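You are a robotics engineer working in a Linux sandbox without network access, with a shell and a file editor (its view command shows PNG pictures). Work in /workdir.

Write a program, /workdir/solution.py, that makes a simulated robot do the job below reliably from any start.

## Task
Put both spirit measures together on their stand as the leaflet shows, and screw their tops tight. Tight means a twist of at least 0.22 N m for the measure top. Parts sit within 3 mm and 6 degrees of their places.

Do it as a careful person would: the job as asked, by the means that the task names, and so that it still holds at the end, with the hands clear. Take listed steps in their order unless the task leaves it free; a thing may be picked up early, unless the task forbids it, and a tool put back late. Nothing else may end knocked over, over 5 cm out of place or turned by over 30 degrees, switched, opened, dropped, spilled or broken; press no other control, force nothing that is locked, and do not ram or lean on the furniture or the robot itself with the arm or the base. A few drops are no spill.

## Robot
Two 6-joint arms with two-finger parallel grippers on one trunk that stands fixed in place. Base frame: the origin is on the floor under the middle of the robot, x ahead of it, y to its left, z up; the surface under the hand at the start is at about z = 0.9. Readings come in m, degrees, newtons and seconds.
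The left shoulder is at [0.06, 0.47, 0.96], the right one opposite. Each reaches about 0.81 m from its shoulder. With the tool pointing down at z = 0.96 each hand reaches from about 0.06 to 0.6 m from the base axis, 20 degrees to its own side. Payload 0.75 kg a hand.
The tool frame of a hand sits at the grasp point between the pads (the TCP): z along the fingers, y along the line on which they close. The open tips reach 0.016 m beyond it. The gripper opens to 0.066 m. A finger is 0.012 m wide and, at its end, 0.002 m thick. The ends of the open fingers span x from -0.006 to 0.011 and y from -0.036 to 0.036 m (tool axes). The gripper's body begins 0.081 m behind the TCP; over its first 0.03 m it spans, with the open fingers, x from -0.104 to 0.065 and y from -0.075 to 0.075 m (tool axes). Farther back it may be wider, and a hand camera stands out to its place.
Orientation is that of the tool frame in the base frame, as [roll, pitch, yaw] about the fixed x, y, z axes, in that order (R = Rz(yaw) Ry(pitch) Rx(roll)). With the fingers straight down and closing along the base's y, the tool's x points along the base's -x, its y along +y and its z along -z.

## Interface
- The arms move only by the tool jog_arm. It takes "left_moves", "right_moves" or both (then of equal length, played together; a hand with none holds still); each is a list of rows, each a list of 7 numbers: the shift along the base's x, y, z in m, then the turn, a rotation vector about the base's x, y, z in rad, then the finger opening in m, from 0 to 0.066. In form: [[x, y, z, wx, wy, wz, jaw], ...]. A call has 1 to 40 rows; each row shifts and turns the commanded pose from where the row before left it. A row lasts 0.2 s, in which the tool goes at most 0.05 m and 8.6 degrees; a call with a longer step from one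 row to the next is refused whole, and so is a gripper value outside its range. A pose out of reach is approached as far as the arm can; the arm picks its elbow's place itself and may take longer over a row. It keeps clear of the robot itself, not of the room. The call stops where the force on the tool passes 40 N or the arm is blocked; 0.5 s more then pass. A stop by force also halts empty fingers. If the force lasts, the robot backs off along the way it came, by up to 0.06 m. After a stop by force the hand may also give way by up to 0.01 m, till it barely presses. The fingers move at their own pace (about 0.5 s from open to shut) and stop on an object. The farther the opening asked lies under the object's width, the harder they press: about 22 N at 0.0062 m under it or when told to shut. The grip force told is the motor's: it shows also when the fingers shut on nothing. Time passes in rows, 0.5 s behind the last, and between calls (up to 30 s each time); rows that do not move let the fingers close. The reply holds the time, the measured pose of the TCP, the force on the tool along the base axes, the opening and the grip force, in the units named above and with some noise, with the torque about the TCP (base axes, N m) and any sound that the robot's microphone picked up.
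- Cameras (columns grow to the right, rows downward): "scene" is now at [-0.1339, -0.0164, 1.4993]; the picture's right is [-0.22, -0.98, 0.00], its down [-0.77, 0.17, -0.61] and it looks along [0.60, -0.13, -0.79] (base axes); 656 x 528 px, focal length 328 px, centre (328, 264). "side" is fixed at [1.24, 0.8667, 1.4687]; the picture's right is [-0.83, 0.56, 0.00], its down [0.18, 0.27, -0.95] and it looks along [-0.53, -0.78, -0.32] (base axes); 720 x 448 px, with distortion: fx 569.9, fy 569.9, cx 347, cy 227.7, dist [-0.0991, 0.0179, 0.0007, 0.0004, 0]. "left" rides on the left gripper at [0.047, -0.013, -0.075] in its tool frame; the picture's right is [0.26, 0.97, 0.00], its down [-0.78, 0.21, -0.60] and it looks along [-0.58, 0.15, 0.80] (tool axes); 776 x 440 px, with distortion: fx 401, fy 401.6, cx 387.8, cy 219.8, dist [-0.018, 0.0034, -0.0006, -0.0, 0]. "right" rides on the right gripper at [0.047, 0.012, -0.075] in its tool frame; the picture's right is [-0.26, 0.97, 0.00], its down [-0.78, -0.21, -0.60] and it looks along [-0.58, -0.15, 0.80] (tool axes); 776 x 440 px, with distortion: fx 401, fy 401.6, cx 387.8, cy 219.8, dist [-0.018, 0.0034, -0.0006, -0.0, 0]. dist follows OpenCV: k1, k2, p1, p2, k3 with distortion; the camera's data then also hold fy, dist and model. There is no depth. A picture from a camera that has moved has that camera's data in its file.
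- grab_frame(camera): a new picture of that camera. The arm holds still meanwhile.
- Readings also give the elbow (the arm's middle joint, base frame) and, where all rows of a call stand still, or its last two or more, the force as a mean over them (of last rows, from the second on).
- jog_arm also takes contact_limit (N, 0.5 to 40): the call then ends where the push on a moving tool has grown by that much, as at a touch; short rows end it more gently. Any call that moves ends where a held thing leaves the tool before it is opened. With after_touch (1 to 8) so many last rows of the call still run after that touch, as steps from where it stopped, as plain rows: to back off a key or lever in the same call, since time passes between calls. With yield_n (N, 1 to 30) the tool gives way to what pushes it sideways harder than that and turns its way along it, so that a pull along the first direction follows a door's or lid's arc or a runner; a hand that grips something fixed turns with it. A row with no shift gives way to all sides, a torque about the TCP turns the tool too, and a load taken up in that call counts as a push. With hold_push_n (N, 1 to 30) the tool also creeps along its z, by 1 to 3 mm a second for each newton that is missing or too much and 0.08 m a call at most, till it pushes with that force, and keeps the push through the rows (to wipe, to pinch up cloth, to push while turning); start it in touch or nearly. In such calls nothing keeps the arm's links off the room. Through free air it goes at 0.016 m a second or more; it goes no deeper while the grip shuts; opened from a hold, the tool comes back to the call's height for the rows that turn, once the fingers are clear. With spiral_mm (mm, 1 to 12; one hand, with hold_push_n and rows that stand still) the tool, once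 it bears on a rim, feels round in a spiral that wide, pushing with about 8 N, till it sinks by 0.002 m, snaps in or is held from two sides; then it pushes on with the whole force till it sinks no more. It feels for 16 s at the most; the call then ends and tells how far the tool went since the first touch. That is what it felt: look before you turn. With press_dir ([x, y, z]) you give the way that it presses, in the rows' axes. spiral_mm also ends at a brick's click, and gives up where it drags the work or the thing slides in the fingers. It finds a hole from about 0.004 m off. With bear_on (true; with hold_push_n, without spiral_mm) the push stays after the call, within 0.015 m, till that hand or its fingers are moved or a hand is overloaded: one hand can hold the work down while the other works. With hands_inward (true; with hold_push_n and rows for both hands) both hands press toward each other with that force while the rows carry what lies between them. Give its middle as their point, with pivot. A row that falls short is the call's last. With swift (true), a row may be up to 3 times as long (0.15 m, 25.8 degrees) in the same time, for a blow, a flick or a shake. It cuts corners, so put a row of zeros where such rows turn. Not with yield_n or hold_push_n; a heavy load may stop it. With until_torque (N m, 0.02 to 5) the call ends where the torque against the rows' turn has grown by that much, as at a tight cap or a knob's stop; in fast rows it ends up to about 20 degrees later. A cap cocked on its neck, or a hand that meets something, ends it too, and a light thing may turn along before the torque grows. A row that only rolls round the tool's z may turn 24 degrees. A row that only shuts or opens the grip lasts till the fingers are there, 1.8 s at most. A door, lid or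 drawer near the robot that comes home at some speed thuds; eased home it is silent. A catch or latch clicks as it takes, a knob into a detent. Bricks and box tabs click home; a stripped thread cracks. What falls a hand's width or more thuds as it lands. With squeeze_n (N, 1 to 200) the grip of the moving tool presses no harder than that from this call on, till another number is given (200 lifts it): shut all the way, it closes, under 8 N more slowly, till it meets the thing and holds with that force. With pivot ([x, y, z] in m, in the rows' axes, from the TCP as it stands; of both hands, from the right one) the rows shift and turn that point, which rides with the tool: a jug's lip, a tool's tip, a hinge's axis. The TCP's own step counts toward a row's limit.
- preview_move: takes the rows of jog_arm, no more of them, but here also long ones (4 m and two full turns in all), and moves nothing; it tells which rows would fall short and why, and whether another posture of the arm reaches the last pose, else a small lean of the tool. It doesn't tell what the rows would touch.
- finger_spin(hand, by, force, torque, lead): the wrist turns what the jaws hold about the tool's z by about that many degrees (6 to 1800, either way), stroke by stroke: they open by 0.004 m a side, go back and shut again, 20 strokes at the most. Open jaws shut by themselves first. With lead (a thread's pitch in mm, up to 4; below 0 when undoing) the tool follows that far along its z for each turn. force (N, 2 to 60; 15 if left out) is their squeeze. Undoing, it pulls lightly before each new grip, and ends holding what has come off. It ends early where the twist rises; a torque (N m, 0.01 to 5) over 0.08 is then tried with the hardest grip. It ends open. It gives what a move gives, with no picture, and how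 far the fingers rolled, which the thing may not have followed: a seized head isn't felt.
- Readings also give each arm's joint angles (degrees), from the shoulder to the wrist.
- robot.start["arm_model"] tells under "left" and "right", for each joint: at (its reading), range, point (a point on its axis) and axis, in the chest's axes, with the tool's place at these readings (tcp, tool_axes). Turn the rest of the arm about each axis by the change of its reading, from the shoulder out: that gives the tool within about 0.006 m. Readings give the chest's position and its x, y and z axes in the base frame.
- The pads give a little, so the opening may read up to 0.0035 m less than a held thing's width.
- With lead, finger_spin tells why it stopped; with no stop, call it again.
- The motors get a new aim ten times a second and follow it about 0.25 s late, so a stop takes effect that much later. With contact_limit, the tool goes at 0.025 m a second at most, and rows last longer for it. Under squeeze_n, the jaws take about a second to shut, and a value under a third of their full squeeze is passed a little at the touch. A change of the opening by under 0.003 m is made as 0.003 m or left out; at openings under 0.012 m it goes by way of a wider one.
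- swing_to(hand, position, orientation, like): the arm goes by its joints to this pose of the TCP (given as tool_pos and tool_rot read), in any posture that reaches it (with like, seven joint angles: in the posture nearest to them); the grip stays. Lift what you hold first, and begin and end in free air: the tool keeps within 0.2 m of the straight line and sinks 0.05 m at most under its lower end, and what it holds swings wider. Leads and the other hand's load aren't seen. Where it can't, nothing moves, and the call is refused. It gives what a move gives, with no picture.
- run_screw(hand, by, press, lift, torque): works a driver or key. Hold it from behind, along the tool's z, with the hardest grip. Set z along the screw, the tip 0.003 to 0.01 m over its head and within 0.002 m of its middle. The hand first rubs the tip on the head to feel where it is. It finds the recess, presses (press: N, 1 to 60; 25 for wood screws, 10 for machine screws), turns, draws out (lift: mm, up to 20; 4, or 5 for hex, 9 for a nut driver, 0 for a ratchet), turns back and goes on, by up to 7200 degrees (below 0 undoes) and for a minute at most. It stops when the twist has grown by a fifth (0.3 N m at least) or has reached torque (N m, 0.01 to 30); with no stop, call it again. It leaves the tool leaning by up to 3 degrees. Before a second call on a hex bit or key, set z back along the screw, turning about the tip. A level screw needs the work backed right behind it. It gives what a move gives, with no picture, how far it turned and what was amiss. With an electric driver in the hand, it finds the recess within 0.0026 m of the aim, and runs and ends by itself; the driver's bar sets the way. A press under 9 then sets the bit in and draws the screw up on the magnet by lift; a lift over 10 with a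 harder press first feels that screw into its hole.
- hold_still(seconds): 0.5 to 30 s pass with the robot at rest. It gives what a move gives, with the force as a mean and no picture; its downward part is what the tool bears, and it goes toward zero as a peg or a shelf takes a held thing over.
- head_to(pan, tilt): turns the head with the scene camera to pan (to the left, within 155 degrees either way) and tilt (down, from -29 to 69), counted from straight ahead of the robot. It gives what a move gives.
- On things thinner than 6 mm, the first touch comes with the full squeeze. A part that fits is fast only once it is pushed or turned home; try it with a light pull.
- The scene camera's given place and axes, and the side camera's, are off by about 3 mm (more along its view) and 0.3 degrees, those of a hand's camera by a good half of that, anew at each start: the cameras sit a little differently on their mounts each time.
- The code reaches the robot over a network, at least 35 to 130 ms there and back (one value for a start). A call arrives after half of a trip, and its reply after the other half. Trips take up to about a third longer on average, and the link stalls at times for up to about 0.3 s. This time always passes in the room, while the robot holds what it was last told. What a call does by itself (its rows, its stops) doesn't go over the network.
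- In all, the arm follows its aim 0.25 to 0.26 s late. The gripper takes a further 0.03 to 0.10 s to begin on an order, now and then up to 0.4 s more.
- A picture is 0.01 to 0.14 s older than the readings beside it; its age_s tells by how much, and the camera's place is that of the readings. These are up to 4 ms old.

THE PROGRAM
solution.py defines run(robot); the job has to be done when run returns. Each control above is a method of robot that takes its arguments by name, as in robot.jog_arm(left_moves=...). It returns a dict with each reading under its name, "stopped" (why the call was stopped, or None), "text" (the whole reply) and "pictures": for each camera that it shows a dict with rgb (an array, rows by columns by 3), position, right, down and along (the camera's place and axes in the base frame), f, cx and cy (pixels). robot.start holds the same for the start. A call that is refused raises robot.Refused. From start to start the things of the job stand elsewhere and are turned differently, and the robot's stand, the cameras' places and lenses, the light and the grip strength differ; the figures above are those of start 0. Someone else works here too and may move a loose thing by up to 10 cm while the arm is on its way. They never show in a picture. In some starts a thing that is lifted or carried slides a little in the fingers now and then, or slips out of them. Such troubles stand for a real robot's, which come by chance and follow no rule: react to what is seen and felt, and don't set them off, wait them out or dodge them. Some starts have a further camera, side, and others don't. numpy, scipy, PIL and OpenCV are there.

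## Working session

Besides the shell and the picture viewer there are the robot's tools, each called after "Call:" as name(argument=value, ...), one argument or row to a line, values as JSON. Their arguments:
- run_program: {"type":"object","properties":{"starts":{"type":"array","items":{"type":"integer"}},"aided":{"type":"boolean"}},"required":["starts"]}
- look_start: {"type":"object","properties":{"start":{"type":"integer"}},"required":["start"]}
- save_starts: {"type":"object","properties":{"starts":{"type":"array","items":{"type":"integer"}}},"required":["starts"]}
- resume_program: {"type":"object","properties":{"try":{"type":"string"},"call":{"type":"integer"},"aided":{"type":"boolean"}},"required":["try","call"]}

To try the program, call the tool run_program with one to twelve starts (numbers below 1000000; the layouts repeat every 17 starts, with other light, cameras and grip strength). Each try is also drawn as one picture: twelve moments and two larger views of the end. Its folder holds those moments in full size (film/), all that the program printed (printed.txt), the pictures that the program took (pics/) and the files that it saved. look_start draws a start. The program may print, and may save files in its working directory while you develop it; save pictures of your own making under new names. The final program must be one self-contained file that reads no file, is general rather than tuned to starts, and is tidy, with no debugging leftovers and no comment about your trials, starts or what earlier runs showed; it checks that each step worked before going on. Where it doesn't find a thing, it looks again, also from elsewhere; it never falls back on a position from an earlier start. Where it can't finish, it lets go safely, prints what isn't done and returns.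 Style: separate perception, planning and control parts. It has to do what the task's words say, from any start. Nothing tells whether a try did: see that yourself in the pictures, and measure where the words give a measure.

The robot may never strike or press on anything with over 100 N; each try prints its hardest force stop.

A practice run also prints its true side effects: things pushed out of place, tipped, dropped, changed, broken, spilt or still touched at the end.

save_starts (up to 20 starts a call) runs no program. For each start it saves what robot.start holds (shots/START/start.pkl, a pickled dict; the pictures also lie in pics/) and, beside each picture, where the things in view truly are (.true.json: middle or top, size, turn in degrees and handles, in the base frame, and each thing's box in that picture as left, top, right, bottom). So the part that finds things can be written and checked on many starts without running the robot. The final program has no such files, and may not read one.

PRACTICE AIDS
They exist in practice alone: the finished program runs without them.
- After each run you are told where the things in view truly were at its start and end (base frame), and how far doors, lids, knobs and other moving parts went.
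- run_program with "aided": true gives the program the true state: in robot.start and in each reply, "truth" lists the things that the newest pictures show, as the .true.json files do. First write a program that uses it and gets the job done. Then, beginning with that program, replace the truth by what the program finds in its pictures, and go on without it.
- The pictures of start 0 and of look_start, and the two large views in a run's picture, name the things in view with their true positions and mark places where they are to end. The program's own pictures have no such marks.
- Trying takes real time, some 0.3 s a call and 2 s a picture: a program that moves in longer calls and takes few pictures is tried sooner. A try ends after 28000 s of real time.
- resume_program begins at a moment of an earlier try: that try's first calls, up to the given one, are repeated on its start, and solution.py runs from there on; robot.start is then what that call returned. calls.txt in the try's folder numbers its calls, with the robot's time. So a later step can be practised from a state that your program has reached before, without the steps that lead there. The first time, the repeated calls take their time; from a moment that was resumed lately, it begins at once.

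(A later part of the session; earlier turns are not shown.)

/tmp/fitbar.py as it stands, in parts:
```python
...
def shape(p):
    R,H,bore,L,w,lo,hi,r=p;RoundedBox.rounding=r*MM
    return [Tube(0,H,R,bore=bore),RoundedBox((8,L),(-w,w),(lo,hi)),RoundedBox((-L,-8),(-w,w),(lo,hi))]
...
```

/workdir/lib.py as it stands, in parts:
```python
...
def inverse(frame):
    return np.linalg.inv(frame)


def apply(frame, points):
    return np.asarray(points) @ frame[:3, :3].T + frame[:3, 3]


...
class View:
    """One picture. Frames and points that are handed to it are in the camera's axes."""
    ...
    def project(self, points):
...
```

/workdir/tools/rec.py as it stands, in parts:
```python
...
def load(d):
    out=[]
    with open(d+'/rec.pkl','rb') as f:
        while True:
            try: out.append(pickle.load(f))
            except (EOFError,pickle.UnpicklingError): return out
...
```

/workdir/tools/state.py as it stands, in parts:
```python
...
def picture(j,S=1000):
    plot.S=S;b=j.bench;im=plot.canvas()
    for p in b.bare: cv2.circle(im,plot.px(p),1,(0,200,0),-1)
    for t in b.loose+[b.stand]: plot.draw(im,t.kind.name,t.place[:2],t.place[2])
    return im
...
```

View /workdir/runs/041_start158/o0076_seat.jpg

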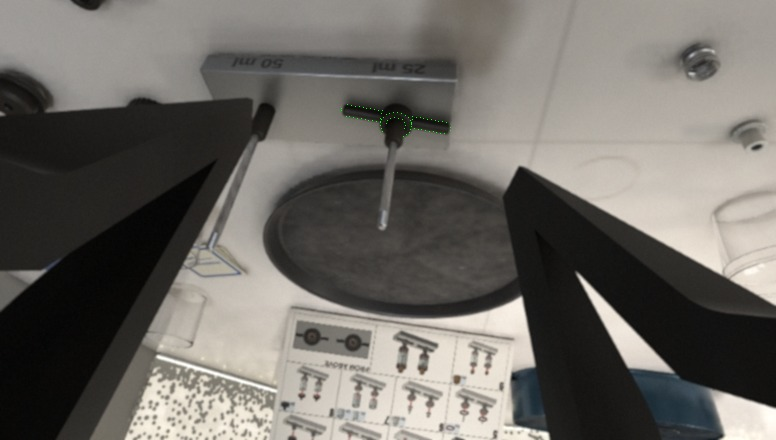

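```bash
cd /workdir; sed -n 272,415p runs/041_start162/log.txt | cut -c1-170
```

```text
 553  1055 == measure top 25 ml
 553  1055 pick measure top right [ 310.5 -321.8] [0. 0.]
 555  1059   see 0.92 (0.37) [1.4 1.4 1. ] 
 557  1061   see 0.90 (0.28) [-0.  -0.3  1. ] 
 560  1066   reach 3 [-0.7  0.9  0.2]
 563  1069   held 0.51 0.51 [ 0.   0.   0.3 -0.6 -1.  -0. ] gap 42.5
 565  1077   held 0.50 0.51 [ 0.   0.1  0.1 -0.  -0.1 -0. ] gap 42.5
 565  1077   stand 2mm sup 0.73 share 0.38 off 0.9 yaw -0.3
 568  1082   reach 2 [ 0.2  0.1 -1.6]
 570  1101   ~ 17s dz -6.5 None ['the right tool went since the first touch: [0.0004, 0.0004, -0.0011]']
 570  1101   rim 126 [-0.1  0.2  2.4] -> [ -1.    0.7 -10.1]
 572  1108    roll -185  [-1.   8.2  0. ] q6 -140 gap 66.1 tw 0.00
 574  1111   grip [ 0.1 -1.  16. ] q6 -139 gap 42.1 tw 0.02
 575  1119    roll 280  [-0.1 -0.3 13.5] q6 140 gap 42.1 tw 0.06
 577  1128    roll -280  [ 2.2 -0.2  4.8] q6 -139 gap 66.1 tw -0.01
 582  1135   reach 4 [-0.   0.2 -0.6]
 583  1136   grip [-1.1 -0.2 14.3] q6 -140 gap 42.5 tw 0.02
 584  1147    roll 280  [-0.6 -0.1 11.9] q6 140 gap 41.9 tw 0.08
 586  1156    roll -280  [ 0.6  1.6 -4.3] q6 -140 gap 65.9 tw -0.04
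 591  1164   reach 4 [ 0.1  0.  -0.2]
 592  1165   grip [ 0.1  0.1 14.7] q6 -140 gap 43.0 tw 0.04
 593  1174    roll 280  [-0.9  1.1 13.6] q6 140 gap 42.7 tw 0.06
 595  1183    roll -280  [ 0.   2.7 -1.9] q6 -140 gap 65.7 tw -0.02
 601  1191   reach 5 [ 0.5  0.3 -1.6]
 602  1192   grip [ 0.8 -0.  13.2] q6 -140 gap 43.7 tw -0.00
 603  1201    roll 280  [-0.5  1.2 11.8] q6 140 gap 43.7 tw 0.03
 605  1210    roll -280  [ 0.2  3.  -3.5] q6 -139 gap 65.9 tw -0.02
 611  1218   reach 5 [ 0.2  0.6 -0.1]
 612  1220   grip [ 1.1  0.2 14.6] q6 -140 gap 42.8 tw -0.04
 613  1229    roll 280 STOP [-1.   0.8 13. ] q6 78 gap 42.5 tw -0.18
 615  1234    roll -118  [-0.6  1.   9.3] q6 -40 gap 65.5 tw -0.03
 618  1238   reach 2 [-0.  -0.1  0.9]
 619  1239   grip [-0.5 -0.1 15.9] q6 -39 gap 43.7 tw 0.06
 620  1242    roll 9  [-0.6  0.1 16.2] q6 -31 gap 43.7 tw 0.23
 621  1244    roll 9  [-0.7  0.1 16.2] q6 -23 gap 43.7 tw 0.31
 622  1246    roll 4  [-0.7 -0.  16.2] q6 -19 gap 43.7 tw 0.40
 626  1251   stand 2mm sup 0.68 share 0.97 off 0.5 yaw 0.2
 626  1251   seat 1.05 [-0.4 -0.3 -0.   0.  -0.  -0. ] []
 626  1251 == measure top 50 ml
 626  1251 pick measure top right [ 384.2 -476.7] [0. 0.]
 628  1256   see 0.92 (0.29) [-2.5 -0.2  0.8] 
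 630  1258   see 0.91 (0.31) [-0.4  0.   0.9] 
 633  1263   reach 3 [-0.2 -0.2 -0.7]
 636  1267   held 0.48 0.47 [ 0.1  0.3  0.1 -0.3 -0.8 -0. ] gap 43.9
 638  1272   held 0.51 0.51 [ 0.1  0.   0.2 -0.1 -0.6 -0. ] gap 43.9
 638  1272   stand 2mm sup 0.82 share 0.12 off 1.3 yaw 0.2
 643  1280   reach 4 [ 0.   0.6 -0.1]
 644  1282   rim 152 [-0.6  0.1  3.9] -> [-0.1 -0.8 -8.6]
 646  1288    roll -140  [ 0.3 -1.  22.5] q6 -140 gap 65.7 tw -0.01
 652  1294   reach 4 [-0.1 -0.3  2.1]
 653  1296   grip [-0.4 -0.3 16.9] q6 -139 gap 42.8 tw 0.02
 654  1307    roll 280  [-1.9 -0.6 16.4] q6 140 gap 42.7 tw 0.07
 656  1316    roll -280  [-1.  -2.1 16.9] q6 -139 gap 65.7 tw -0.07
 658  1318   grip [ 0.7 -0.4 17.2] q6 -139 gap 41.9 tw 0.03
 659  1327    roll 280  [ 0.6  0.4 16.7] q6 140 gap 41.9 tw 0.11
 661  1336    roll -280  [ 0.2  1.2 17.2] q6 -140 gap 65.9 tw -0.05
 663  1339   grip [ 1.  -1.8 17.4] q6 -140 gap 43.2 tw 0.02
 664  1347    roll 280  [-0.8 -1.8 16.7] q6 140 gap 43.0 tw 0.04
 666  1356    roll -280  [ 0.3 -2.  17. ] q6 -140 gap 66.1 tw -0.01
 668  1358   grip [ 2.  -2.3 17.7] q6 -140 gap 43.6 tw -0.02
 669  1369    roll 280 STOP [ 0.2 -1.  17.4] q6 104 gap 43.6 tw -0.16
 671  1375    roll -144  [ 0.7 -0.1 16.6] q6 -40 gap 66.1 tw -0.02
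 672  1377   grip [ 1.2 -0.4 16.7] q6 -40 gap 43.7 tw 0.03
 673  1379    roll 9  [ 1.6 -0.4 16.8] q6 -32 gap 43.7 tw 0.19
 674  1381    roll 9  [ 1.9 -0.6 16.8] q6 -23 gap 43.7 tw 0.30
 675  1383    roll 5  [ 1.9 -1.2 16.6] q6 -18 gap 43.6 tw 0.29
 676  1384    roll 5  [ 1.7 -1.7 16.6] q6 -12 gap 42.7 tw 0.04
 677  1386    roll 9 STOP [ 2.2 -1.6 16.7] q6 -5 gap 41.9 tw -0.05
 679  1392    roll -135  [ 2.3 -0.9 15.4] q6 -139 gap 66.1 tw 0.01
 683  1396   grip [ 0.9 -2.6 15. ] q6 -139 gap 42.8 tw 0.11
 684  1397    roll 280 STOP [ 1.8 -2.7 15. ] q6 -139 gap 42.5 tw -0.13
 686  1402    roll 99  [ 1.7 -2.3 12.5] q6 -40 gap 66.1 tw 0.03
 688  1405   grip [ 1.5 -0.9 12.7] q6 -40 gap 42.3 tw 0.00
 689  1407    roll 9  [ 2.  -1.  12.8] q6 -32 gap 41.9 tw 0.24
 690  1410    roll 9  [ 2.4 -1.2 12.8] q6 -23 gap 41.8 tw 0.22
 691  1411    roll 9 STOP [ 2.  -1.2 12.8] q6 -16 gap 41.8 tw -0.06
 693  1416    roll -124  [ 3.2 -0.7 11.4] q6 -140 gap 65.7 tw 0.00
 695  1419   grip [ 0.7 -2.5 11.4] q6 -140 gap 43.7 tw 0.02
 696  1420    roll 280 STOP [ 0.7 -2.4 11.5] q6 -136 gap 43.6 tw -0.79
 698  1425    roll 100  [ 1.  -1.6 10.6] q6 -40 gap 65.5 tw 0.04
 701  1428   grip [ 0.9 -0.1 10.2] q6 -40 gap 43.6 tw 0.07
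 702  1430    roll 9 STOP [ 1.5 -0.1 10. ] q6 -37 gap 43.7 tw -0.43
 704  1435    roll -102  [ 2.1 -0.1  9.4] q6 -140 gap 65.7 tw 0.01
 708  1440   reach 3 [-0.1 -0.6 -1.1]
 709  1441   grip [ 0.6 -2.5 13.6] q6 -140 gap 43.7 tw 0.02
 710  1442    roll 280 STOP [ 0.8 -2.5 13.5] q6 -137 gap 43.6 tw -0.63
 712  1447    roll 99  [ 1.4 -1.7 12.4] q6 -40 gap 65.5 tw 0.01
 714  1450   grip [ 0.8 -0.9 12.2] q6 -40 gap 43.7 tw 0.01
 715  1451    roll 9 STOP [ 1.6 -0.2 12.1] q6 -38 gap 43.7 tw -0.48
 717  1456    roll -100  [ 2.5 -1.  10.5] q6 -140 gap 65.9 tw 0.01
 719  1458   grip [ 1.  -2.4 10.6] q6 -140 gap 43.7 tw -0.06
 720  1459    roll 280 STOP [ 1.5 -2.6 10.5] q6 -137 gap 43.4 tw -0.67
 721  1460 !! Setback put_on the top does not come tight
 721  1460   draw back
 725  1471   stand 2mm sup 0.66 share 0.85 off 2.0 yaw 0.3
 725  1471   seat 1.10 [ 0.1 -0.1  0.3 -0.2  0.4  0. ] []
 727  1475   stand 2mm sup 0.69 share 0.96 off 0.7 yaw 0.0
 727  1475   seat 1.01 [ 0.8  0.5  0.1  0.7 -0.7  0. ] []
 729  1482    roll -0  [-0.4  0.4 53.5] q6 -139 gap 66.1 tw 0.01
 733  1488   reach 4 [0.3 0.3 0.6]
 734  1489   grip [ 0.3 -0.6 15.8] q6 -139 gap 43.7 tw -0.01
 735  1490    roll 280 STOP [ 1.9 -1.3 16.2] q6 -136 gap 43.0 tw -0.65
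 737  1495    roll 100  [ 1.  -0.4 14.5] q6 -40 gap 66.1 tw -0.01
 740  1498   grip [-0.4 -0.7 14.1] q6 -40 gap 43.7 tw 0.04
 741  1499    roll 9 STOP [ 0.1 -0.3 14.1] q6 -37 gap 43.7 tw -0.42
 743  1504    roll -101  [ 0.4 -0.3 12.9] q6 -140 gap 65.9 tw -0.02
 744  1506   grip [ 0.6 -0.7 13. ] q6 -140 gap 43.7 tw -0.09
 745  1507    roll 280 STOP [ 3.5 -1.9 13. ] q6 -136 gap 42.8 tw -0.63
 747  1512    roll 100  [ 2.  -0.1  8.9] q6 -40 gap 65.9 tw 0.04
 751  1517   reach 3 [-0.2 -0.1 -0.2]
 752  1518   grip [ 0.2  0.2 14.7] q6 -40 gap 43.7 tw 0.02
 753  1520    roll 9 STOP [ 0.6  0.8 14.6] q6 -38 gap 43.7 tw -0.41
 755  1524    roll -101  [ 1.   0.3 13.8] q6 -140 gap 65.9 tw -0.01
 758  1528   grip [ 0.7 -0.9 13.3] q6 -140 gap 43.7 tw -0.07
 759  1529    roll 280 STOP [ 2.6 -1.3 13.3] q6 -136 gap 43.2 tw -0.66
 761  1534    roll 100  [ 1.6 -0.3  8.5] q6 -40 gap 66.1 tw -0.02
 766  1540   reach 2 [-0.4  0.2  1.3]
 767  1541   grip [ 0.4  0.1 16.4] q6 -40 gap 43.7 tw 0.06
 768  1542    roll 9 STOP [ 0.7  1.  16. ] q6 -38 gap 43.7 tw -0.46
 770  1547    roll -100  [ 1.9  1.  15. ] q6 -139 gap 65.9 tw -0.01
 772  1549   grip [-0.2 -0.8 14.9] q6 -139 gap 43.7 tw 0.02
 773  1550    roll 280 STOP [ 0.3 -0.8 14.9] q6 -136 gap 43.6 tw -0.66
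 775  1555    roll 99  [ 0.6  0.  14. ] q6 -40 gap 66.1 tw 0.05
 776  1557   grip [ 0.7 -0.1 14. ] q6 -40 gap 43.7 tw 0.06
 777  1558    roll 9 STOP [ 0.9  0.2 13.9] q6 -38 gap 43.7 tw -0.44
 779  1563    roll -100  [ 1.7 -0.3 12. ] q6 -140 gap 65.9 tw -0.01
 781  1565   grip [ 0.6 -0.8 11.8] q6 -140 gap 43.7 tw 0.04
 782  1566    roll 280 STOP [ 0.6 -0.8 11.9] q6 -137 gap 43.6 tw -0.70
 784  1571    roll 100  [ 1.1 -0.5 11.8] q6 -40 gap 66.1 tw 0.05
 786  1574   grip [ 0.3  0.2 11.3] q6 -40 gap 43.7 tw 0.02
 787  1575    roll 9 STOP [-0.4  0.2 11. ] q6 -37 gap 43.7 tw -0.48
 789  1580    roll -100  [-0.1  0.6  9. ] q6 -139 gap 65.9 tw -0.04
 794  1586   reach 5 [-0.6 -0.4 -2.2]
 795  1587   grip [-0.1 -0.9 12.8] q6 -140 gap 43.7 tw -0.05
 796  1588    roll 280 STOP [ 2.7 -2.  12.8] q6 -137 gap 43.0 tw -0.62
 798  1593    roll 100  [ 0.8 -0.2  9.9] q6 -40 gap 65.9 tw 0.02
 800  1596   reach 2 [0.4 0.3 0.9]
 801  1597   grip [-0.   0.5 15.7] q6 -40 gap 43.7 tw -0.01
 802  1598    roll 9 STOP [-0.2  0.5 15.6] q6 -37 gap 43.9 tw -0.46
 803  1600 !! Setback advance the top does not come tight
 803  1600   draw back
 807  1605   stand 2mm sup 0.54 share 0.99 off 1.4 yaw -0.4
 807  1605   stand 10mm sup 0.55 share 0.99 off 1.7 yaw -0.4
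 807  1605   seat 1.08 [ 0.4 -0.  -0.   0.3  0.  -0. ] []
```

View /workdir/runs/041_start162/film.png

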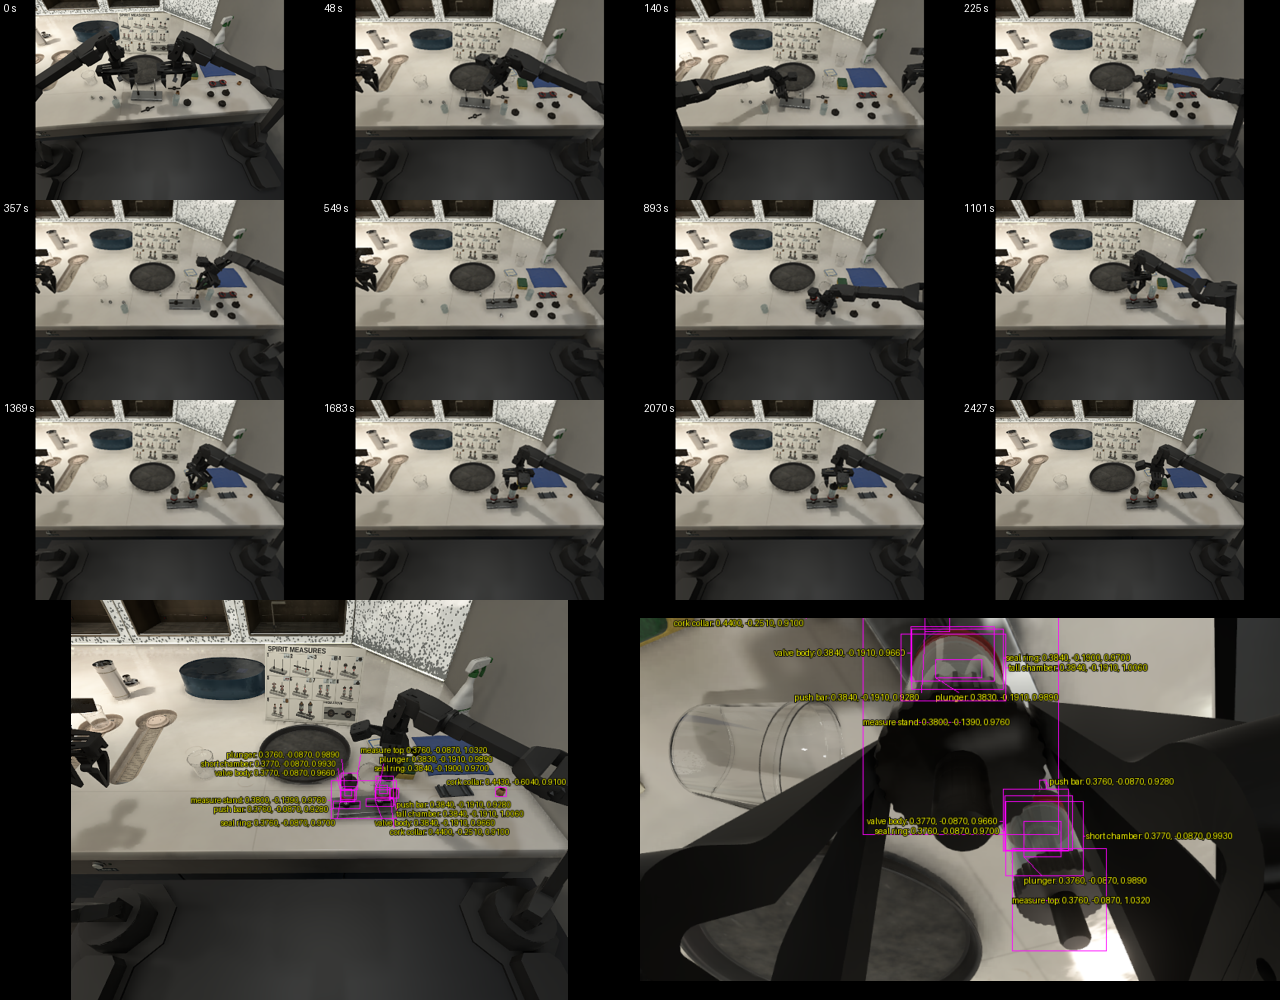

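```bash
cd /workdir; cat tools/calls.py | head -30; cat tools/rec.py; python - <<'E'
import sys;sys.path[:0]=['/workdir','/workdir/tools']
from rec import load
R=load('runs/041_start162')
print(type(R),len(R))
for n in (613,622,677,684,696,702):
    for i in (n-1,):
        e=R[i];print(n,e[0] if isinstance(e,tuple) else e.keys())
        r=e[-1] if isinstance(e,tuple) else e
        print(r.get('text','')[:700] if isinstance(r,dict) else r)
E
```

```text
import sys; sys.path[:0]=['/workdir','/workdir/tools']
from rec import load
import numpy as np
np.set_printoptions(precision=1,suppress=True,linewidth=220)
R=load('runs/'+sys.argv[1])
for i in range(int(sys.argv[2]),min(int(sys.argv[3])+1,len(R))):
    n,k,r=R[i]
    if isinstance(r,str): print(i,n,'REFUSED',r[:200]);continue
    h='left' if 'left_moves' in k or k.get('hand')=='left' or k.get('camera')=='left' else 'right'
    if n=='grab_frame':
        print(i,n,k,[(t['centre'],t['yaw'],t['tilt']) for t in r.get('truth',[]) if len(sys.argv)>4 and sys.argv[4] in t['name']]);continue
    m=np.array(k.get(h+'_moves',[[0]*7]))
    print(i,f"{r['clock']:.0f}",n[:4],h[0],len(m),m[:,:3].sum(0)*1000,f'j{m[-1,6]*1000:.0f}','|',np.array(r[h+'_tool_pos'])*1000,f"g{r[h+'_finger_gap']*1000:.1f}",'F',np.array(r[h+'_wrist_force']),str(r['stopped'] or '')[:130])
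import pickle,time
class Rec:
    """Records every call and reply to rec.pkl."""
    def __init__(s,robot):
        s._r=robot;s.start=robot.start;s.Refused=robot.Refused;s._f=open('rec.pkl','wb');s.n=0;s.cap=1e9;s.last=robot.start;s.clock=0;s.note('start',{},robot.start)
    def note(s,*a): pickle.dump(a,s._f);s._f.flush()
    def __getattr__(s,name):
        def call(**kw):
            s.n+=1
            if s.n>s.cap: raise RuntimeError('cap')
            try: r=getattr(s._r,name)(**kw)
            except s.Refused as e: s.note(name,kw,str(e));raise
            s.note(name,kw,r);s.last=r;s.clock=r.get('clock',s.clock);return r
        return call
def load(d):
    out=[]
    with open(d+'/rec.pkl','rb') as f:
        while True:
            try: out.append(pickle.load(f))
            except (EOFError,pickle.UnpicklingError): return out
def say(*a):
    with open('log.txt','a') as f: print(*a,file=f)
<class 'list'> 1301
613 jog_arm
clock: 1219.5
left_tool_pos: [0.2526, 0.4733, 1.1518]
left_tool_rot: [177.1, 1.5, 178.3]
left_wrist_force: [0.0, -0.3, 0.3]
left_mean force: [-0.1, -0.15, 0.05]
left_torque: [-0.01, 0.02, -0.01]
left_finger_gap: 0.0527
left_grasp_force: 0.1
left_joint angles: [2.1, -29.4, 0.0, 99.8, -3.1, 108.2, -0.6]
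left_elbow: [-0.035, 0.4731, 1.2509]
right_tool_pos: [0.3802, -0.0977, 1.03]
right_tool_rot: [179.9, 5.5, 8.3]
right_wrist_force: [-4.2, -6.6, 1.5]
right_mean force: [-2.76, -3.83, 2.61]
right_torque: [-0.22, -0.18, -0.04]
right_finger_gap: 0.0428
right_grasp_force: 32.1
right_joint angles: [47.9, 31.9, 0.0, 49.3, 3.5, 103.0, -139.7]
right_elbow: [0.2, -0.3149, 1.1832]
right joints allow a turn
622 jog_arm
clock: 1244.0
left_tool_pos: [0.2526, 0.4733, 1.1518]
left_tool_rot: [177.1, 1.5, 178.3]
left_wrist_force: [-0.2, -0.2, 0.2]
left_mean force: [0.01, 0.04, 0.11]
left_torque: [0.0, -0.02, -0.01]
left_finger_gap: 0.0527
left_grasp_force: 0.1
left_joint angles: [2.1, -29.4, 0.0, 99.8, -3.1, 108.2, -0.6]
left_elbow: [-0.035, 0.4731, 1.2509]
right_tool_pos: [0.3783, -0.0978, 1.0315]
right_tool_rot: [175.0, -2.1, -108.7]
right_wrist_force: [3.8, 3.4, 0.2]
right_mean force: [2.99, 3.58, 0.1]
right_torque: [0.03, 0.27, 0.31]
right_finger_gap: 0.0437
right_grasp_force: 31.6
right_joint angles: [47.9, 31.2, 0.0, 50.2, 3.9, 102.4, -22.6]
right_elbow: [0.1982, -0.317, 1.1861]
right joints allow a turn a
677 jog_arm
clock: 1384.5
left_tool_pos: [0.2526, 0.4733, 1.1518]
left_tool_rot: [177.1, 1.5, 178.3]
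left_wrist_force: [0.2, -0.5, 0.0]
left_mean force: [-0.03, -0.11, 0.31]
left_torque: [-0.02, 0.02, 0.03]
left_finger_gap: 0.0527
left_grasp_force: 0.1
left_joint angles: [2.1, -29.4, 0.0, 99.8, -3.1, 108.2, -0.6]
left_elbow: [-0.035, 0.4731, 1.2509]
right_tool_pos: [0.3831, -0.2002, 1.0575]
right_tool_rot: [175.6, -2.8, -129.3]
right_wrist_force: [0.4, -0.2, -0.5]
right_mean force: [0.22, -1.09, -0.16]
right_torque: [0.13, -0.13, 0.04]
right_finger_gap: 0.0427
right_grasp_force: 28.4
right_joint angles: [38.1, 14.8, 0.0, 71.0, 3.7, 97.9, -12.2]
right_elbow: [0.166, -0.387, 1.2351]
right joints allow a t
684 jog_arm
clock: 1396.3
left_tool_pos: [0.2526, 0.4733, 1.1518]
left_tool_rot: [177.1, 1.5, 178.3]
left_wrist_force: [0.4, -0.1, -0.1]
left_mean force: [0.18, 0.28, 0.01]
left_torque: [-0.03, 0.0, 0.02]
left_finger_gap: 0.0527
left_grasp_force: 0.0
left_joint angles: [2.1, -29.4, 0.0, 99.8, -3.1, 108.2, -0.6]
left_elbow: [-0.035, 0.4731, 1.2509]
right_tool_pos: [0.3823, -0.201, 1.056]
right_tool_rot: [-179.7, 5.5, -2.1]
right_wrist_force: [3.0, 2.2, 3.9]
right_mean force: [2.55, 0.71, 2.96]
right_torque: [-0.35, 0.15, 0.11]
right_finger_gap: 0.0428
right_grasp_force: 31.8
right_joint angles: [38.1, 14.8, 0.0, 71.4, 3.8, 97.8, -139.5]
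right_elbow: [0.1661, -0.387, 1.2351]
right joints allow a turn abou
696 jog_arm
clock: 1419.0
left_tool_pos: [0.2526, 0.4733, 1.1518]
left_tool_rot: [177.1, 1.5, 178.3]
left_wrist_force: [0.7, -0.2, 0.0]
left_mean force: [0.09, -0.02, -0.08]
left_torque: [0.02, 0.02, -0.02]
left_finger_gap: 0.0527
left_grasp_force: 0.1
left_joint angles: [2.1, -29.4, 0.0, 99.8, -3.1, 108.2, -0.6]
left_elbow: [-0.035, 0.4731, 1.2509]
right_tool_pos: [0.3821, -0.2008, 1.0527]
right_tool_rot: [-178.7, 6.2, -2.2]
right_wrist_force: [0.0, -2.5, -0.2]
right_mean force: [1.02, -0.35, 0.63]
right_torque: [0.12, -0.11, 0.02]
right_finger_gap: 0.0437
right_grasp_force: 31.3
right_joint angles: [37.6, 14.7, 0.0, 72.3, 5.0, 97.0, -139.8]
right_elbow: [0.166, -0.389, 1.2349]
right joints allow a tur
702 jog_arm
clock: 1428.4
left_tool_pos: [0.2526, 0.4733, 1.1518]
left_tool_rot: [177.1, 1.5, 178.3]
left_wrist_force: [-0.5, -1.0, -0.4]
left_mean force: [0.07, 0.02, 0.04]
left_torque: [0.01, 0.01, -0.01]
left_finger_gap: 0.0527
left_grasp_force: 0.0
left_joint angles: [2.1, -29.4, 0.0, 99.8, -3.1, 108.2, -0.6]
left_elbow: [-0.035, 0.4731, 1.2509]
right_tool_pos: [0.3824, -0.1983, 1.0515]
right_tool_rot: [173.4, 1.1, -102.2]
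right_wrist_force: [5.4, 1.0, 2.0]
right_mean force: [4.96, 1.82, 2.76]
right_torque: [-0.07, 0.44, 0.09]
right_finger_gap: 0.0436
right_grasp_force: 31.8
right_joint angles: [37.4, 14.6, 0.0, 72.6, 5.7, 96.2, -40.1]
right_elbow: [0.166, -0.389, 1.2349]
right joints allow a turn a
```

```bash
cd /workdir; ls runs/041_start162/ | grep -v '^o0\|^o1\|\.ck' ; ls runs/041_start162/film; ls runs/041_start162/pics | head -20; ls runs/041_start162/pics | wc -l; cat runs/041_start162/printed.txt | tail -5; grep -c . runs/041_start162/calls.txt; ls shots | head -50
```

```text
calls.txt
film
film.png
log.txt
pics
printed.txt
rec.pkl
solution.py
00_0s.png
01_48s.png
02_140s.png
03_225s.png
04_357s.png
05_549s.png
06_893s.png
07_1101s.png
08_1369s.png
09_1683s.png
10_2070s.png
11_2427s.png
000_left.json
000_left.png
000_right.json
000_right.png
000_scene.json
000_scene.png
000_side.json
000_side.png
006_scene.json
006_scene.png
009_left.json
009_left.png
011_left.json
011_left.png
014_left.json
014_left.png
016_left.json
016_left.png
019_left.json
019_left.png
304
CRASH
1300
0
1
10
11
12
13
14
15
16
2
3
4
5
6
7
8
9
```

```bash
cd /workdir; python - <<'E'
import sys;sys.path[:0]=['/workdir','/workdir/tools']
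from rec import load
R=load('runs/041_start162')
for n in (613,669,675,676,677,684,691,696,702,741):
    nm,k,r=R[n]
    print(n,{a:b for a,b in k.items() if 'moves' not in a},r['right_torque'],r['right_finger_gap'],r['right_grasp_force'],'|',r['stopped'],'|',[l for l in r['text'].split('\n') if not l.startswith(('left','right_','right joints','chest','head','clock','stopped'))])
print(list(r.keys()))
E
cat shots/9/pics/000_scene.true.json 2>/dev/null | head -c 600; ls shots/9 shots/9/pics; python tools/mont.py runs/041_start162/film/0[0-7]*.png -o /tmp/m.png; cat tools/mont.py
```

```text
613 {'until_torque': 0.12} [0.28, -0.19, -0.19] 0.0425 30.7 | stopped in row 29 (right hand): the torque grew by the amount asked; the commanded pose is now the measured one | []
669 {'until_torque': 0.12} [-0.04, 0.03, -0.16] 0.0436 31.4 | stopped in row 32 (right hand): the torque grew by the amount asked; the commanded pose is now the measured one | []
675 {'until_torque': 0.35} [0.13, -0.22, 0.29] 0.0436 31.3 | None | []
676 {'until_torque': 0.35} [0.13, -0.13, 0.04] 0.0427 28.4 | None | []
677 {'until_torque': 0.35} [-0.13, 0.29, -0.05] 0.0419 26.5 | stopped in row 4 (right hand): the torque grew by the amount asked; the commanded pose is now the measured one | []
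684 {'until_torque': 0.12} [-0.12, 0.1, -0.13] 0.0425 30.7 | stopped in row 2 (right hand): the torque grew by the amount asked; the commanded pose is now the measured one | []
691 {'until_torque': 0.35} [-0.31, 0.07, -0.06] 0.0418 29.5 | stopped in row 5 (right hand): the torque grew by the amount asked; the commanded pose is now the measured one | []
696 {'until_torque': 0.12} [-0.02, -0.05, -0.79] 0.0436 31.1 | stopped in row 2 (right hand): the torque grew by the amount asked; the commanded pose is now the measured one | []
702 {'until_torque': 0.35} [-0.13, 0.06, -0.43] 0.0437 31.6 | stopped in row 3 (right hand): the torque grew by the amount asked; the commanded pose is now the measured one | []
741 {'until_torque': 0.35} [-0.14, 0.07, -0.42] 0.0437 32.1 | stopped in row 3 (right hand): the torque grew by the amount asked; the commanded pose is now the measured one | []
['stopped', 'text', 'clock', 'left_tool_pos', 'left_tool_rot', 'left_wrist_force', 'left_torque', 'left_finger_gap', 'left_grasp_force', 'left_joint angles', 'left_elbow', 'right_tool_pos', 'right_tool_rot', 'right_wrist_force', 'right_torque', 'right_finger_gap', 'right_grasp_force', 'right_joint angles', 'right_elbow', "right joints allow a turn about the tool's z of", 'chest position', 'chest axes', 'head pan, tilt', 'stopped in row 3 (right hand)', 'pictures']
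{"time_s": 0.0, "things": [{"name": "measure stand", "centre": [0.383, 0.025, 0.976], "size": [0.19, 0.07, 0.152], "yaw": -97.0, "tilt": 0, "foot_top_z": [0.9, 1.052], "box": [250, 180, 324, 235]}, {"name": "push bar", "centre": [0.287, 0.024, 0.906], "size": [0.084, 0.024, 0.012], "yaw": -69.0, "tilt": 0, "foot_top_z": [0.9, 0.912], "box": [275, 246, 307, 262]}, {"name": "spring", "centre": [0.389, 0.223, 0.909], "size": [0.019, 0.018, 0.018], "yaw": 119.0, "tilt": 0, "foot_top_z": [0.9, 0.918], "box": [208, 224, 217, 233]}, {"name": "valve body", "centre": [0.361, -0.375, 0.913], "size": [0.shots/9:
pics
start.pkl

shots/9/pics:
000_left.json
000_left.png
000_left.true.json
000_right.json
000_right.png
000_right.true.json
000_scene.json
000_scene.png
000_scene.true.json
000_side.json
000_side.png
000_side.true.json
import sys
from PIL import Image, ImageDraw
def mont(files,out,cols=2,rot=False,scale=1,crop=None):
    ims=[Image.open(f).convert('RGB') for f in files]
    if crop: ims=[i.crop(crop) for i in ims]
    if rot: ims=[i.rotate(180) for i in ims]
    if scale!=1: ims=[i.resize((int(i.width*scale),int(i.height*scale)),Image.LANCZOS) for i in ims]
    w=max(i.width for i in ims);h=max(i.height for i in ims)
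    M=Image.new('RGB',(w*cols,h*((len(ims)+cols-1)//cols)))
    for k,i in enumerate(ims):
        ImageDraw.Draw(i).text((3,3),files[k].split('/')[-1],fill=(255,255,0))
        M.paste(i,((k%cols)*w,(k//cols)*h))
    M.save(out)
if __name__=='__main__':
    import argparse
    a=argparse.ArgumentParser();a.add_argument('f',nargs='+');a.add_argument('-o',default='/workdir/view/m.png');a.add_argument('-c',type=int,default=2);a.add_argument('-r',action='store_true');a.add_argument('-s',type=float,default=1);a.add_argument('--crop',type=int,nargs=4)
    a=a.parse_args();mont(a.f,a.o,a.c,a.r,a.s,a.crop)
```

```bash
cd /workdir; python tools/mont.py runs/041_start162/film/0[0-7]*.png -o /tmp/m.png -c 3 -s 2 --crop 250 130 500 320; python - <<'E'
import json,glob
for s in range(17):
    n=set()
    for f in glob.glob(f'/workdir/shots/{s}/pics/*.true.json'):
        for t in json.load(open(f))['things']: n.add(t['name'])
    print(s,sorted(n-{'measure stand','push bar','spring','valve body','seal ring','plunger','short chamber','tall chamber','measure top','cork collar'}))
E
```

```text
0 []
1 []
2 []
3 []
4 []
5 []
6 []
7 []
8 []
9 []
10 []
11 []
12 []
13 []
14 []
15 []
16 []
```

View /tmp/m.png

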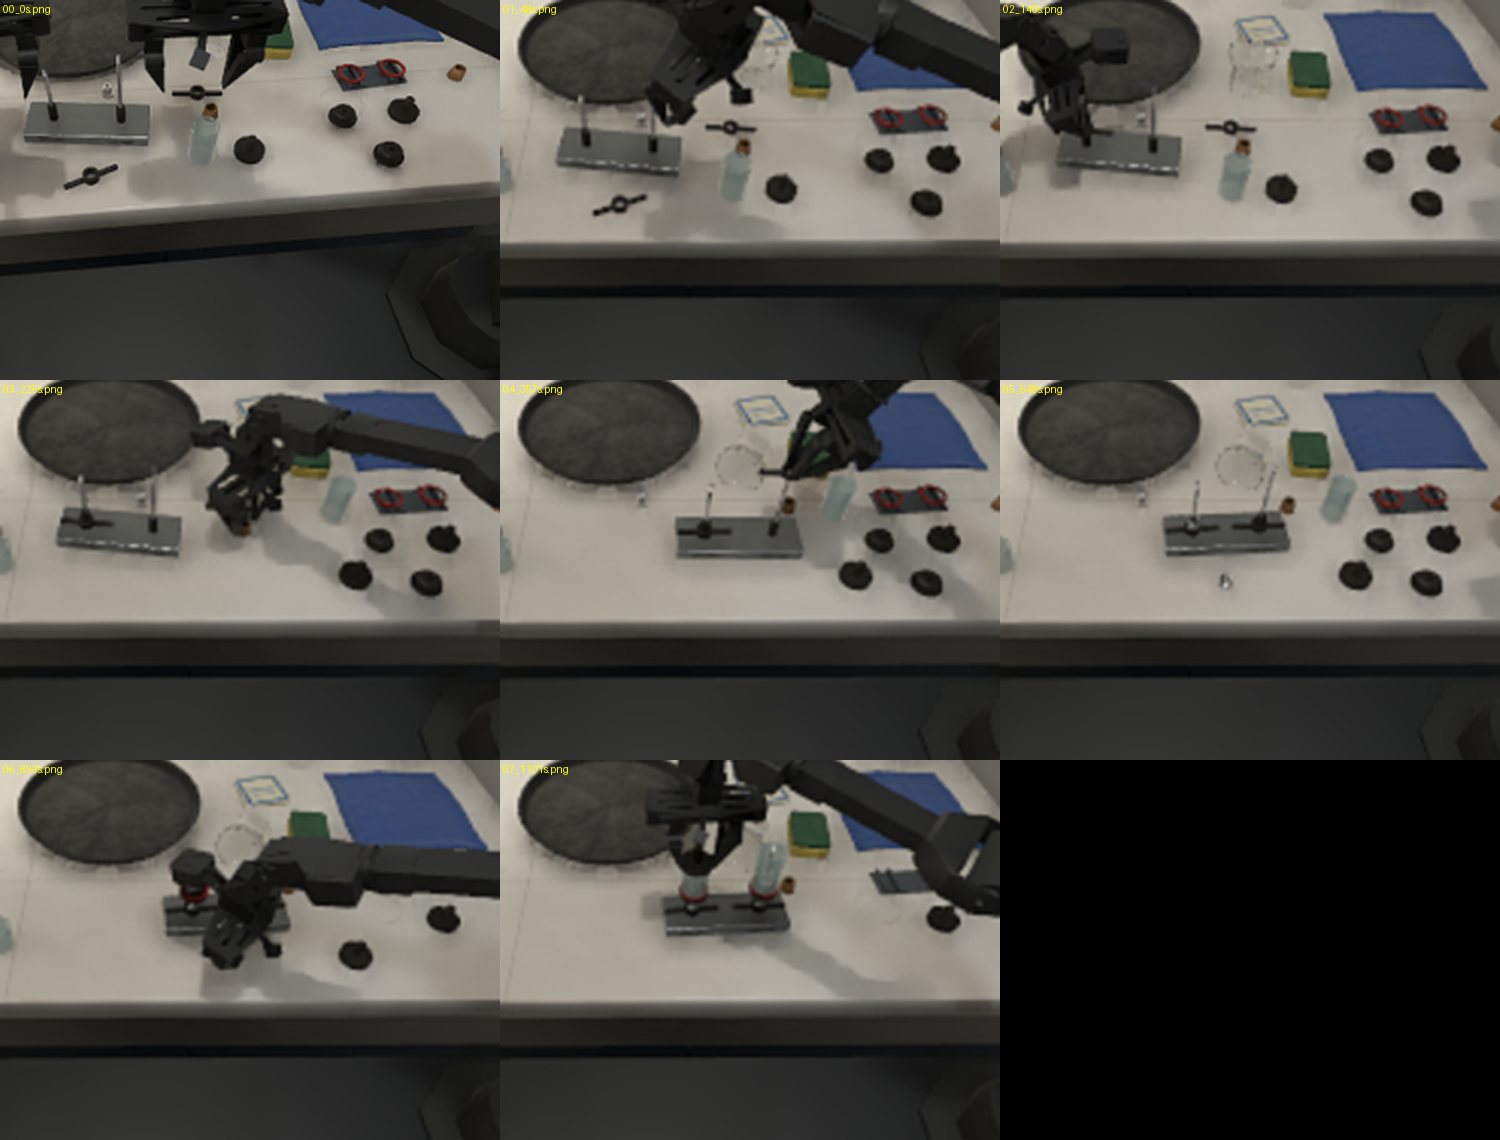

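```bash
cd /workdir; sed -n 20,76p runs/041_start162/log.txt | cut -c1-130 | grep -v 'reach\|held\|  see'; echo; sed -n 1,70p runs/041_start165/log.txt | cut -c1-130| grep -v 'reach\|held\|  see'; grep 'pick\|down' runs/041_start165/log.txt | tail -22
```

```text
  66   158 == bring
  66   158 pick tall chamber right [ 321.8 -142.2] [ 0. 10.]
  82   189   let go z 0.8 gap 40.1
  84   192   down [ 440.  -320.4]
  84   192 pick measure top right [ 321.3 -214.9] [ 0. 10.]
  99   214   let go z 0.6 gap 42.7
 101   216   down [ 310.5 -321.8]
 101   216 pick cork collar right [ 398.7 -170. ] [0. 0.]
 114   236   let go z 0.7 gap 23.8
 117   240   down [ 450.1 -248. ]
 117   240 drag right 50 ml [ -16.7 -118.8    0. ]
 119   245   stand 2mm sup 0.80 share 0.93 off 0.7 yaw -0.1
 129   267   stand 2mm sup 0.80 share 0.97 off 1.0 yaw -0.2
 129   267   dragged [ -19.7 -121.4   -2. ]
 129   267 drag right 50 ml [ 13.5 -58.5   0. ]
 131   269   stand 2mm sup 0.80 share 0.94 off 1.1 yaw 0.0
 141   289   stand 2mm sup 0.82 share 1.00 off 1.7 yaw 0.7
 141   289   dragged [   7.9  -61.7 -351.5]
 141   289 == push bar 50 ml
 141   289 pick push bar right [ 447.1 -154.5] [83. 35.]
 159   323   let go z 1.1 gap 23.2
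 161   325   down [ 440.6 -549.5]
 161   325 pick push bar right [ 440.6 -549.5] [-5.9 30. ]
 173   344   stand 2mm sup 0.78 share 0.42 off 3.0 yaw -0.1
 180   357   rim 152 [ 0.  -0.   5.6] -> [-0.9  2.1 -8.6]
 185   365   rim 52 [0.1 0.5 4.7] -> [-0.8  0.9 -7.5]
 186   366   let go [-1.3  1.4 22.4] gap 23.2
 190   373   stand 2mm sup 0.74 share 0.96 off 1.6 yaw 0.0
 190   373   seat 1.07 [-0.1 -0.1  0.2  0.6 -0.9 -1.1] []
 190   373 == push bar 25 ml

  29    59   discover 12 15 doubt []
  29    59   discover 12 [] doubt []
  29    59 ?? search push bar
  32    93   discover 1 [] doubt [('push bar', array([575.1, 253.2]))]
  34    98   discover 1 [] doubt []
  36   102   discover 1 ['push bar'] doubt []
  36   102    found after 2 [(array([ 457.4, -218.3,  124.6]), [1.0, 0.0]), (array([270.8, 106.2,  81.4]), [1.0, 0.0])]
  36   102 survey 16 [421.7  77.1 268.2] cpu 67
  36   102 == push bar 25 ml
  36   102 pick push bar left [270.8 106.2] [-2.7 20. ]
  47   120   stand 2mm sup 0.78 share 0.30 off 1.6 yaw -0.5
  52   130   rim 126 [-0.3  0.4  5.3] -> [ 0.5  1.2 -7.7]
  57   138   rim 52 [-0.4  0.3  3.5] -> [-0.7  1.7 -6.2]
  58   140   let go [-0.9  1.5 23.2] gap 23.3
  62   146   stand 2mm sup 0.81 share 0.95 off 1.4 yaw -0.1
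  62   146   seat 1.17 [-0.7 -0.1 -0.6  0.2  0.8 -0.7] []
  62   146 == bring
  62   146 pick cork collar right [ 326.5 -146. ] [ 0. 10.]
  76   171   let go z 0.3 gap 23.7
  78   174   down [ 291.  -118.9]
  78   174 pick tall chamber right [404.9 -81.3] [ 0. 10.]
  80   179 !! Setback pick_up the part is not where it was
  80   179   draw back
  82   183 ?? search tall chamber
  84   187   discover 1 ['tall chamber'] doubt []
  84   187    found after 1 [(array([ 490.7, -100.8,   -0. ]), [1.0, 0.0])]
  84   187 drag left 50 ml [ -33.1 -115.3    0. ]
  87   200   stand 2mm sup 0.81 share 0.85 off 1.2 yaw 0.0
  97   224   stand 2mm sup 0.48 share 0.88 off 3.9 yaw -2.5
  97   224   stand 10mm sup 0.77 share 0.90 off 9.5 yaw -7.0
  97   224   dragged [ -27.7 -115.4 -374.8]
  97   224 drag right 50 ml [ -24.7 -117.4    0. ]
 100   237   stand 2mm sup 0.83 share 0.97 off 1.1 yaw 0.2
 110   258   stand 2mm sup 0.81 share 0.98 off 0.7 yaw -0.3
 110   258   dragged [ -29.3 -116.1    1.9]
 110   258 == push bar 50 ml
 110   258 pick push bar right [ 457.8 -218.3] [56.5 30. ]
 121   284   stand 2mm sup 0.72 share 0.29 off 1.7 yaw 0.3
 125   293   rim 152 [-0.6 -0.3  2.9] -> [-1.2 -0.1 -9.1]
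 131   302   rim 52 [ 0.6 -0.4  3. ] -> [-0.4  0.5 -6.9]
 132   304   let go [-0.3  0.8 22.3] gap 23.3
 136   311   stand 2mm sup 0.73 share 0.96 off 0.8 yaw 0.1
 136   311   seat 1.10 [ 0.2 -0.2  0.4  1.  -0.8  2. ] []
 136   311 == push bar 25 ml
 138   314   stand 2mm sup 0.73 share 0.86 off 0.3 yaw -0.0
 138   314   seat 1.20 [ 0.3 -0.1 -0.4  0.6 -0.8 -2.3] []
 138   314 == push bar 50 ml
 140   316   stand 2mm sup 0.74 share 0.97 off 0.7 yaw 0.1
 140   316   seat 1.08 [ 0.1 -0.3  0.2  0.4 -0.6  2.1] []
 140   316 == spring 25 ml
 140   316 pick spring left [352.3 197.4] [ 0. 10.]
 159   348   down [391.1  -2.7]
 159   348 pick spring right [391.1  -2.7] [ 0. 20.]
 187   403 pick spring left [527.1 311.9] [ 0. 10.]
 204   433   down [390.1  -2.3]
 204   433 pick spring right [390.1  -2.3] [-30.1  30. ]
 237   503 pick valve body right [ 305.5 -322.5] [ 0. 10.]
 258   538 pick valve body right [ 391.9 -345.9] [ 0. 10.]
 280   573 pick seal ring right [ 503.9 -428.5] [-75.5  10. ]
 305   618 pick seal ring right [ 477.6 -357.7] [-85.2  10. ]
 327   657 pick plunger right [324.3 110.8] [ 0. 30.]
 348   694 pick plunger left [422.4 212.8] [ 0. 20.]
 365   725   down [392.6  -2.8]
 365   725 pick plunger right [392.6  -2.8] [-45.  20.]
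 387   774 pick short chamber left [400.4 398.8] [ 0. 10.]
 406   805   down [390.8   7.7]
 406   805 pick short chamber right [390.8   7.7] [-30.  20.]
 427   851 pick tall chamber right [ 490.2 -100.6] [30. 20.]
 454   900 pick measure top right [ 394.7 -519.6] [0. 0.]
 519  1050 pick measure top right [306.5 -34.8] [30.  0.]
 582  1198 pick cork collar right [ 332.  -477.3] [ 0. 10.]
 605  1237 pick cork collar right [ 291.  -118.9] [-15.  20.]
```

View /workdir/runs/041_start165/film.png

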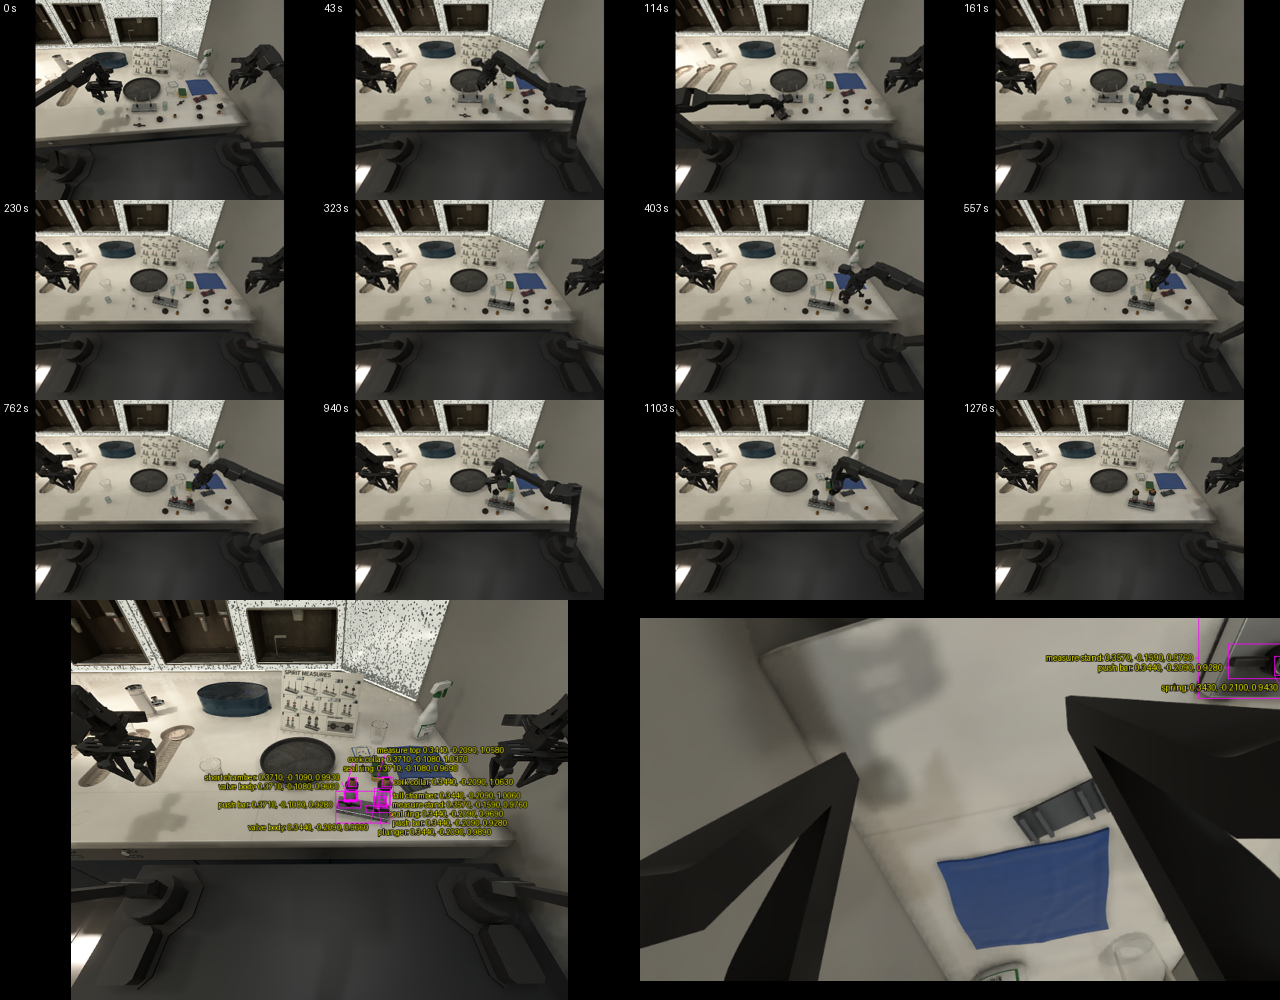

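```bash
cd /workdir; python - <<'E'
import sys;sys.path[:0]=['/workdir','/workdir/tools']
from rec import load
from lib import *
import pickle
# top-down (table plane) rectified view from the scene camera for each 041 start
out=[]
for s in range(156,168):
    f=open(f'runs/041_start{s}/rec.pkl','rb')
    while True:
        n,k,r=pickle.load(f)
        if n=='grab_frame' and k['camera']=='scene':break
    v=View(r['pictures']['scene'])
    xs=np.arange(0.85,0.2,-0.002);ys=np.arange(0.6,-0.7,-0.002)
    P=np.stack(np.meshgrid(xs,ys,[0.9],indexing='ij'),-1)[:,:,0]
    u=v.project(apply(inverse(v.told),P.reshape(-1,3))).reshape(*P.shape[:2],2).astype(np.float32)
    im=cv2.remap(np.ascontiguousarray(v.picture.rgb[...,::-1]),u,None,cv2.INTER_CUBIC)
    for x in (0.4,0.5,0.6): im[int((0.85-x)/0.002),::6]=(0,0,255)
    for y in (0.4,0.2,0,-0.2,-0.4): im[::6,int((0.6-y)/0.002)]=(0,0,255)
    cv2.putText(im,str(s),(5,20),0,0.7,(0,255,255),2);out.append(im)
cv2.imwrite('/tmp/m.png',np.vstack([np.hstack(out[i:i+3]) for i in range(0,12,3)]))
E
```

```text
(no output)
```

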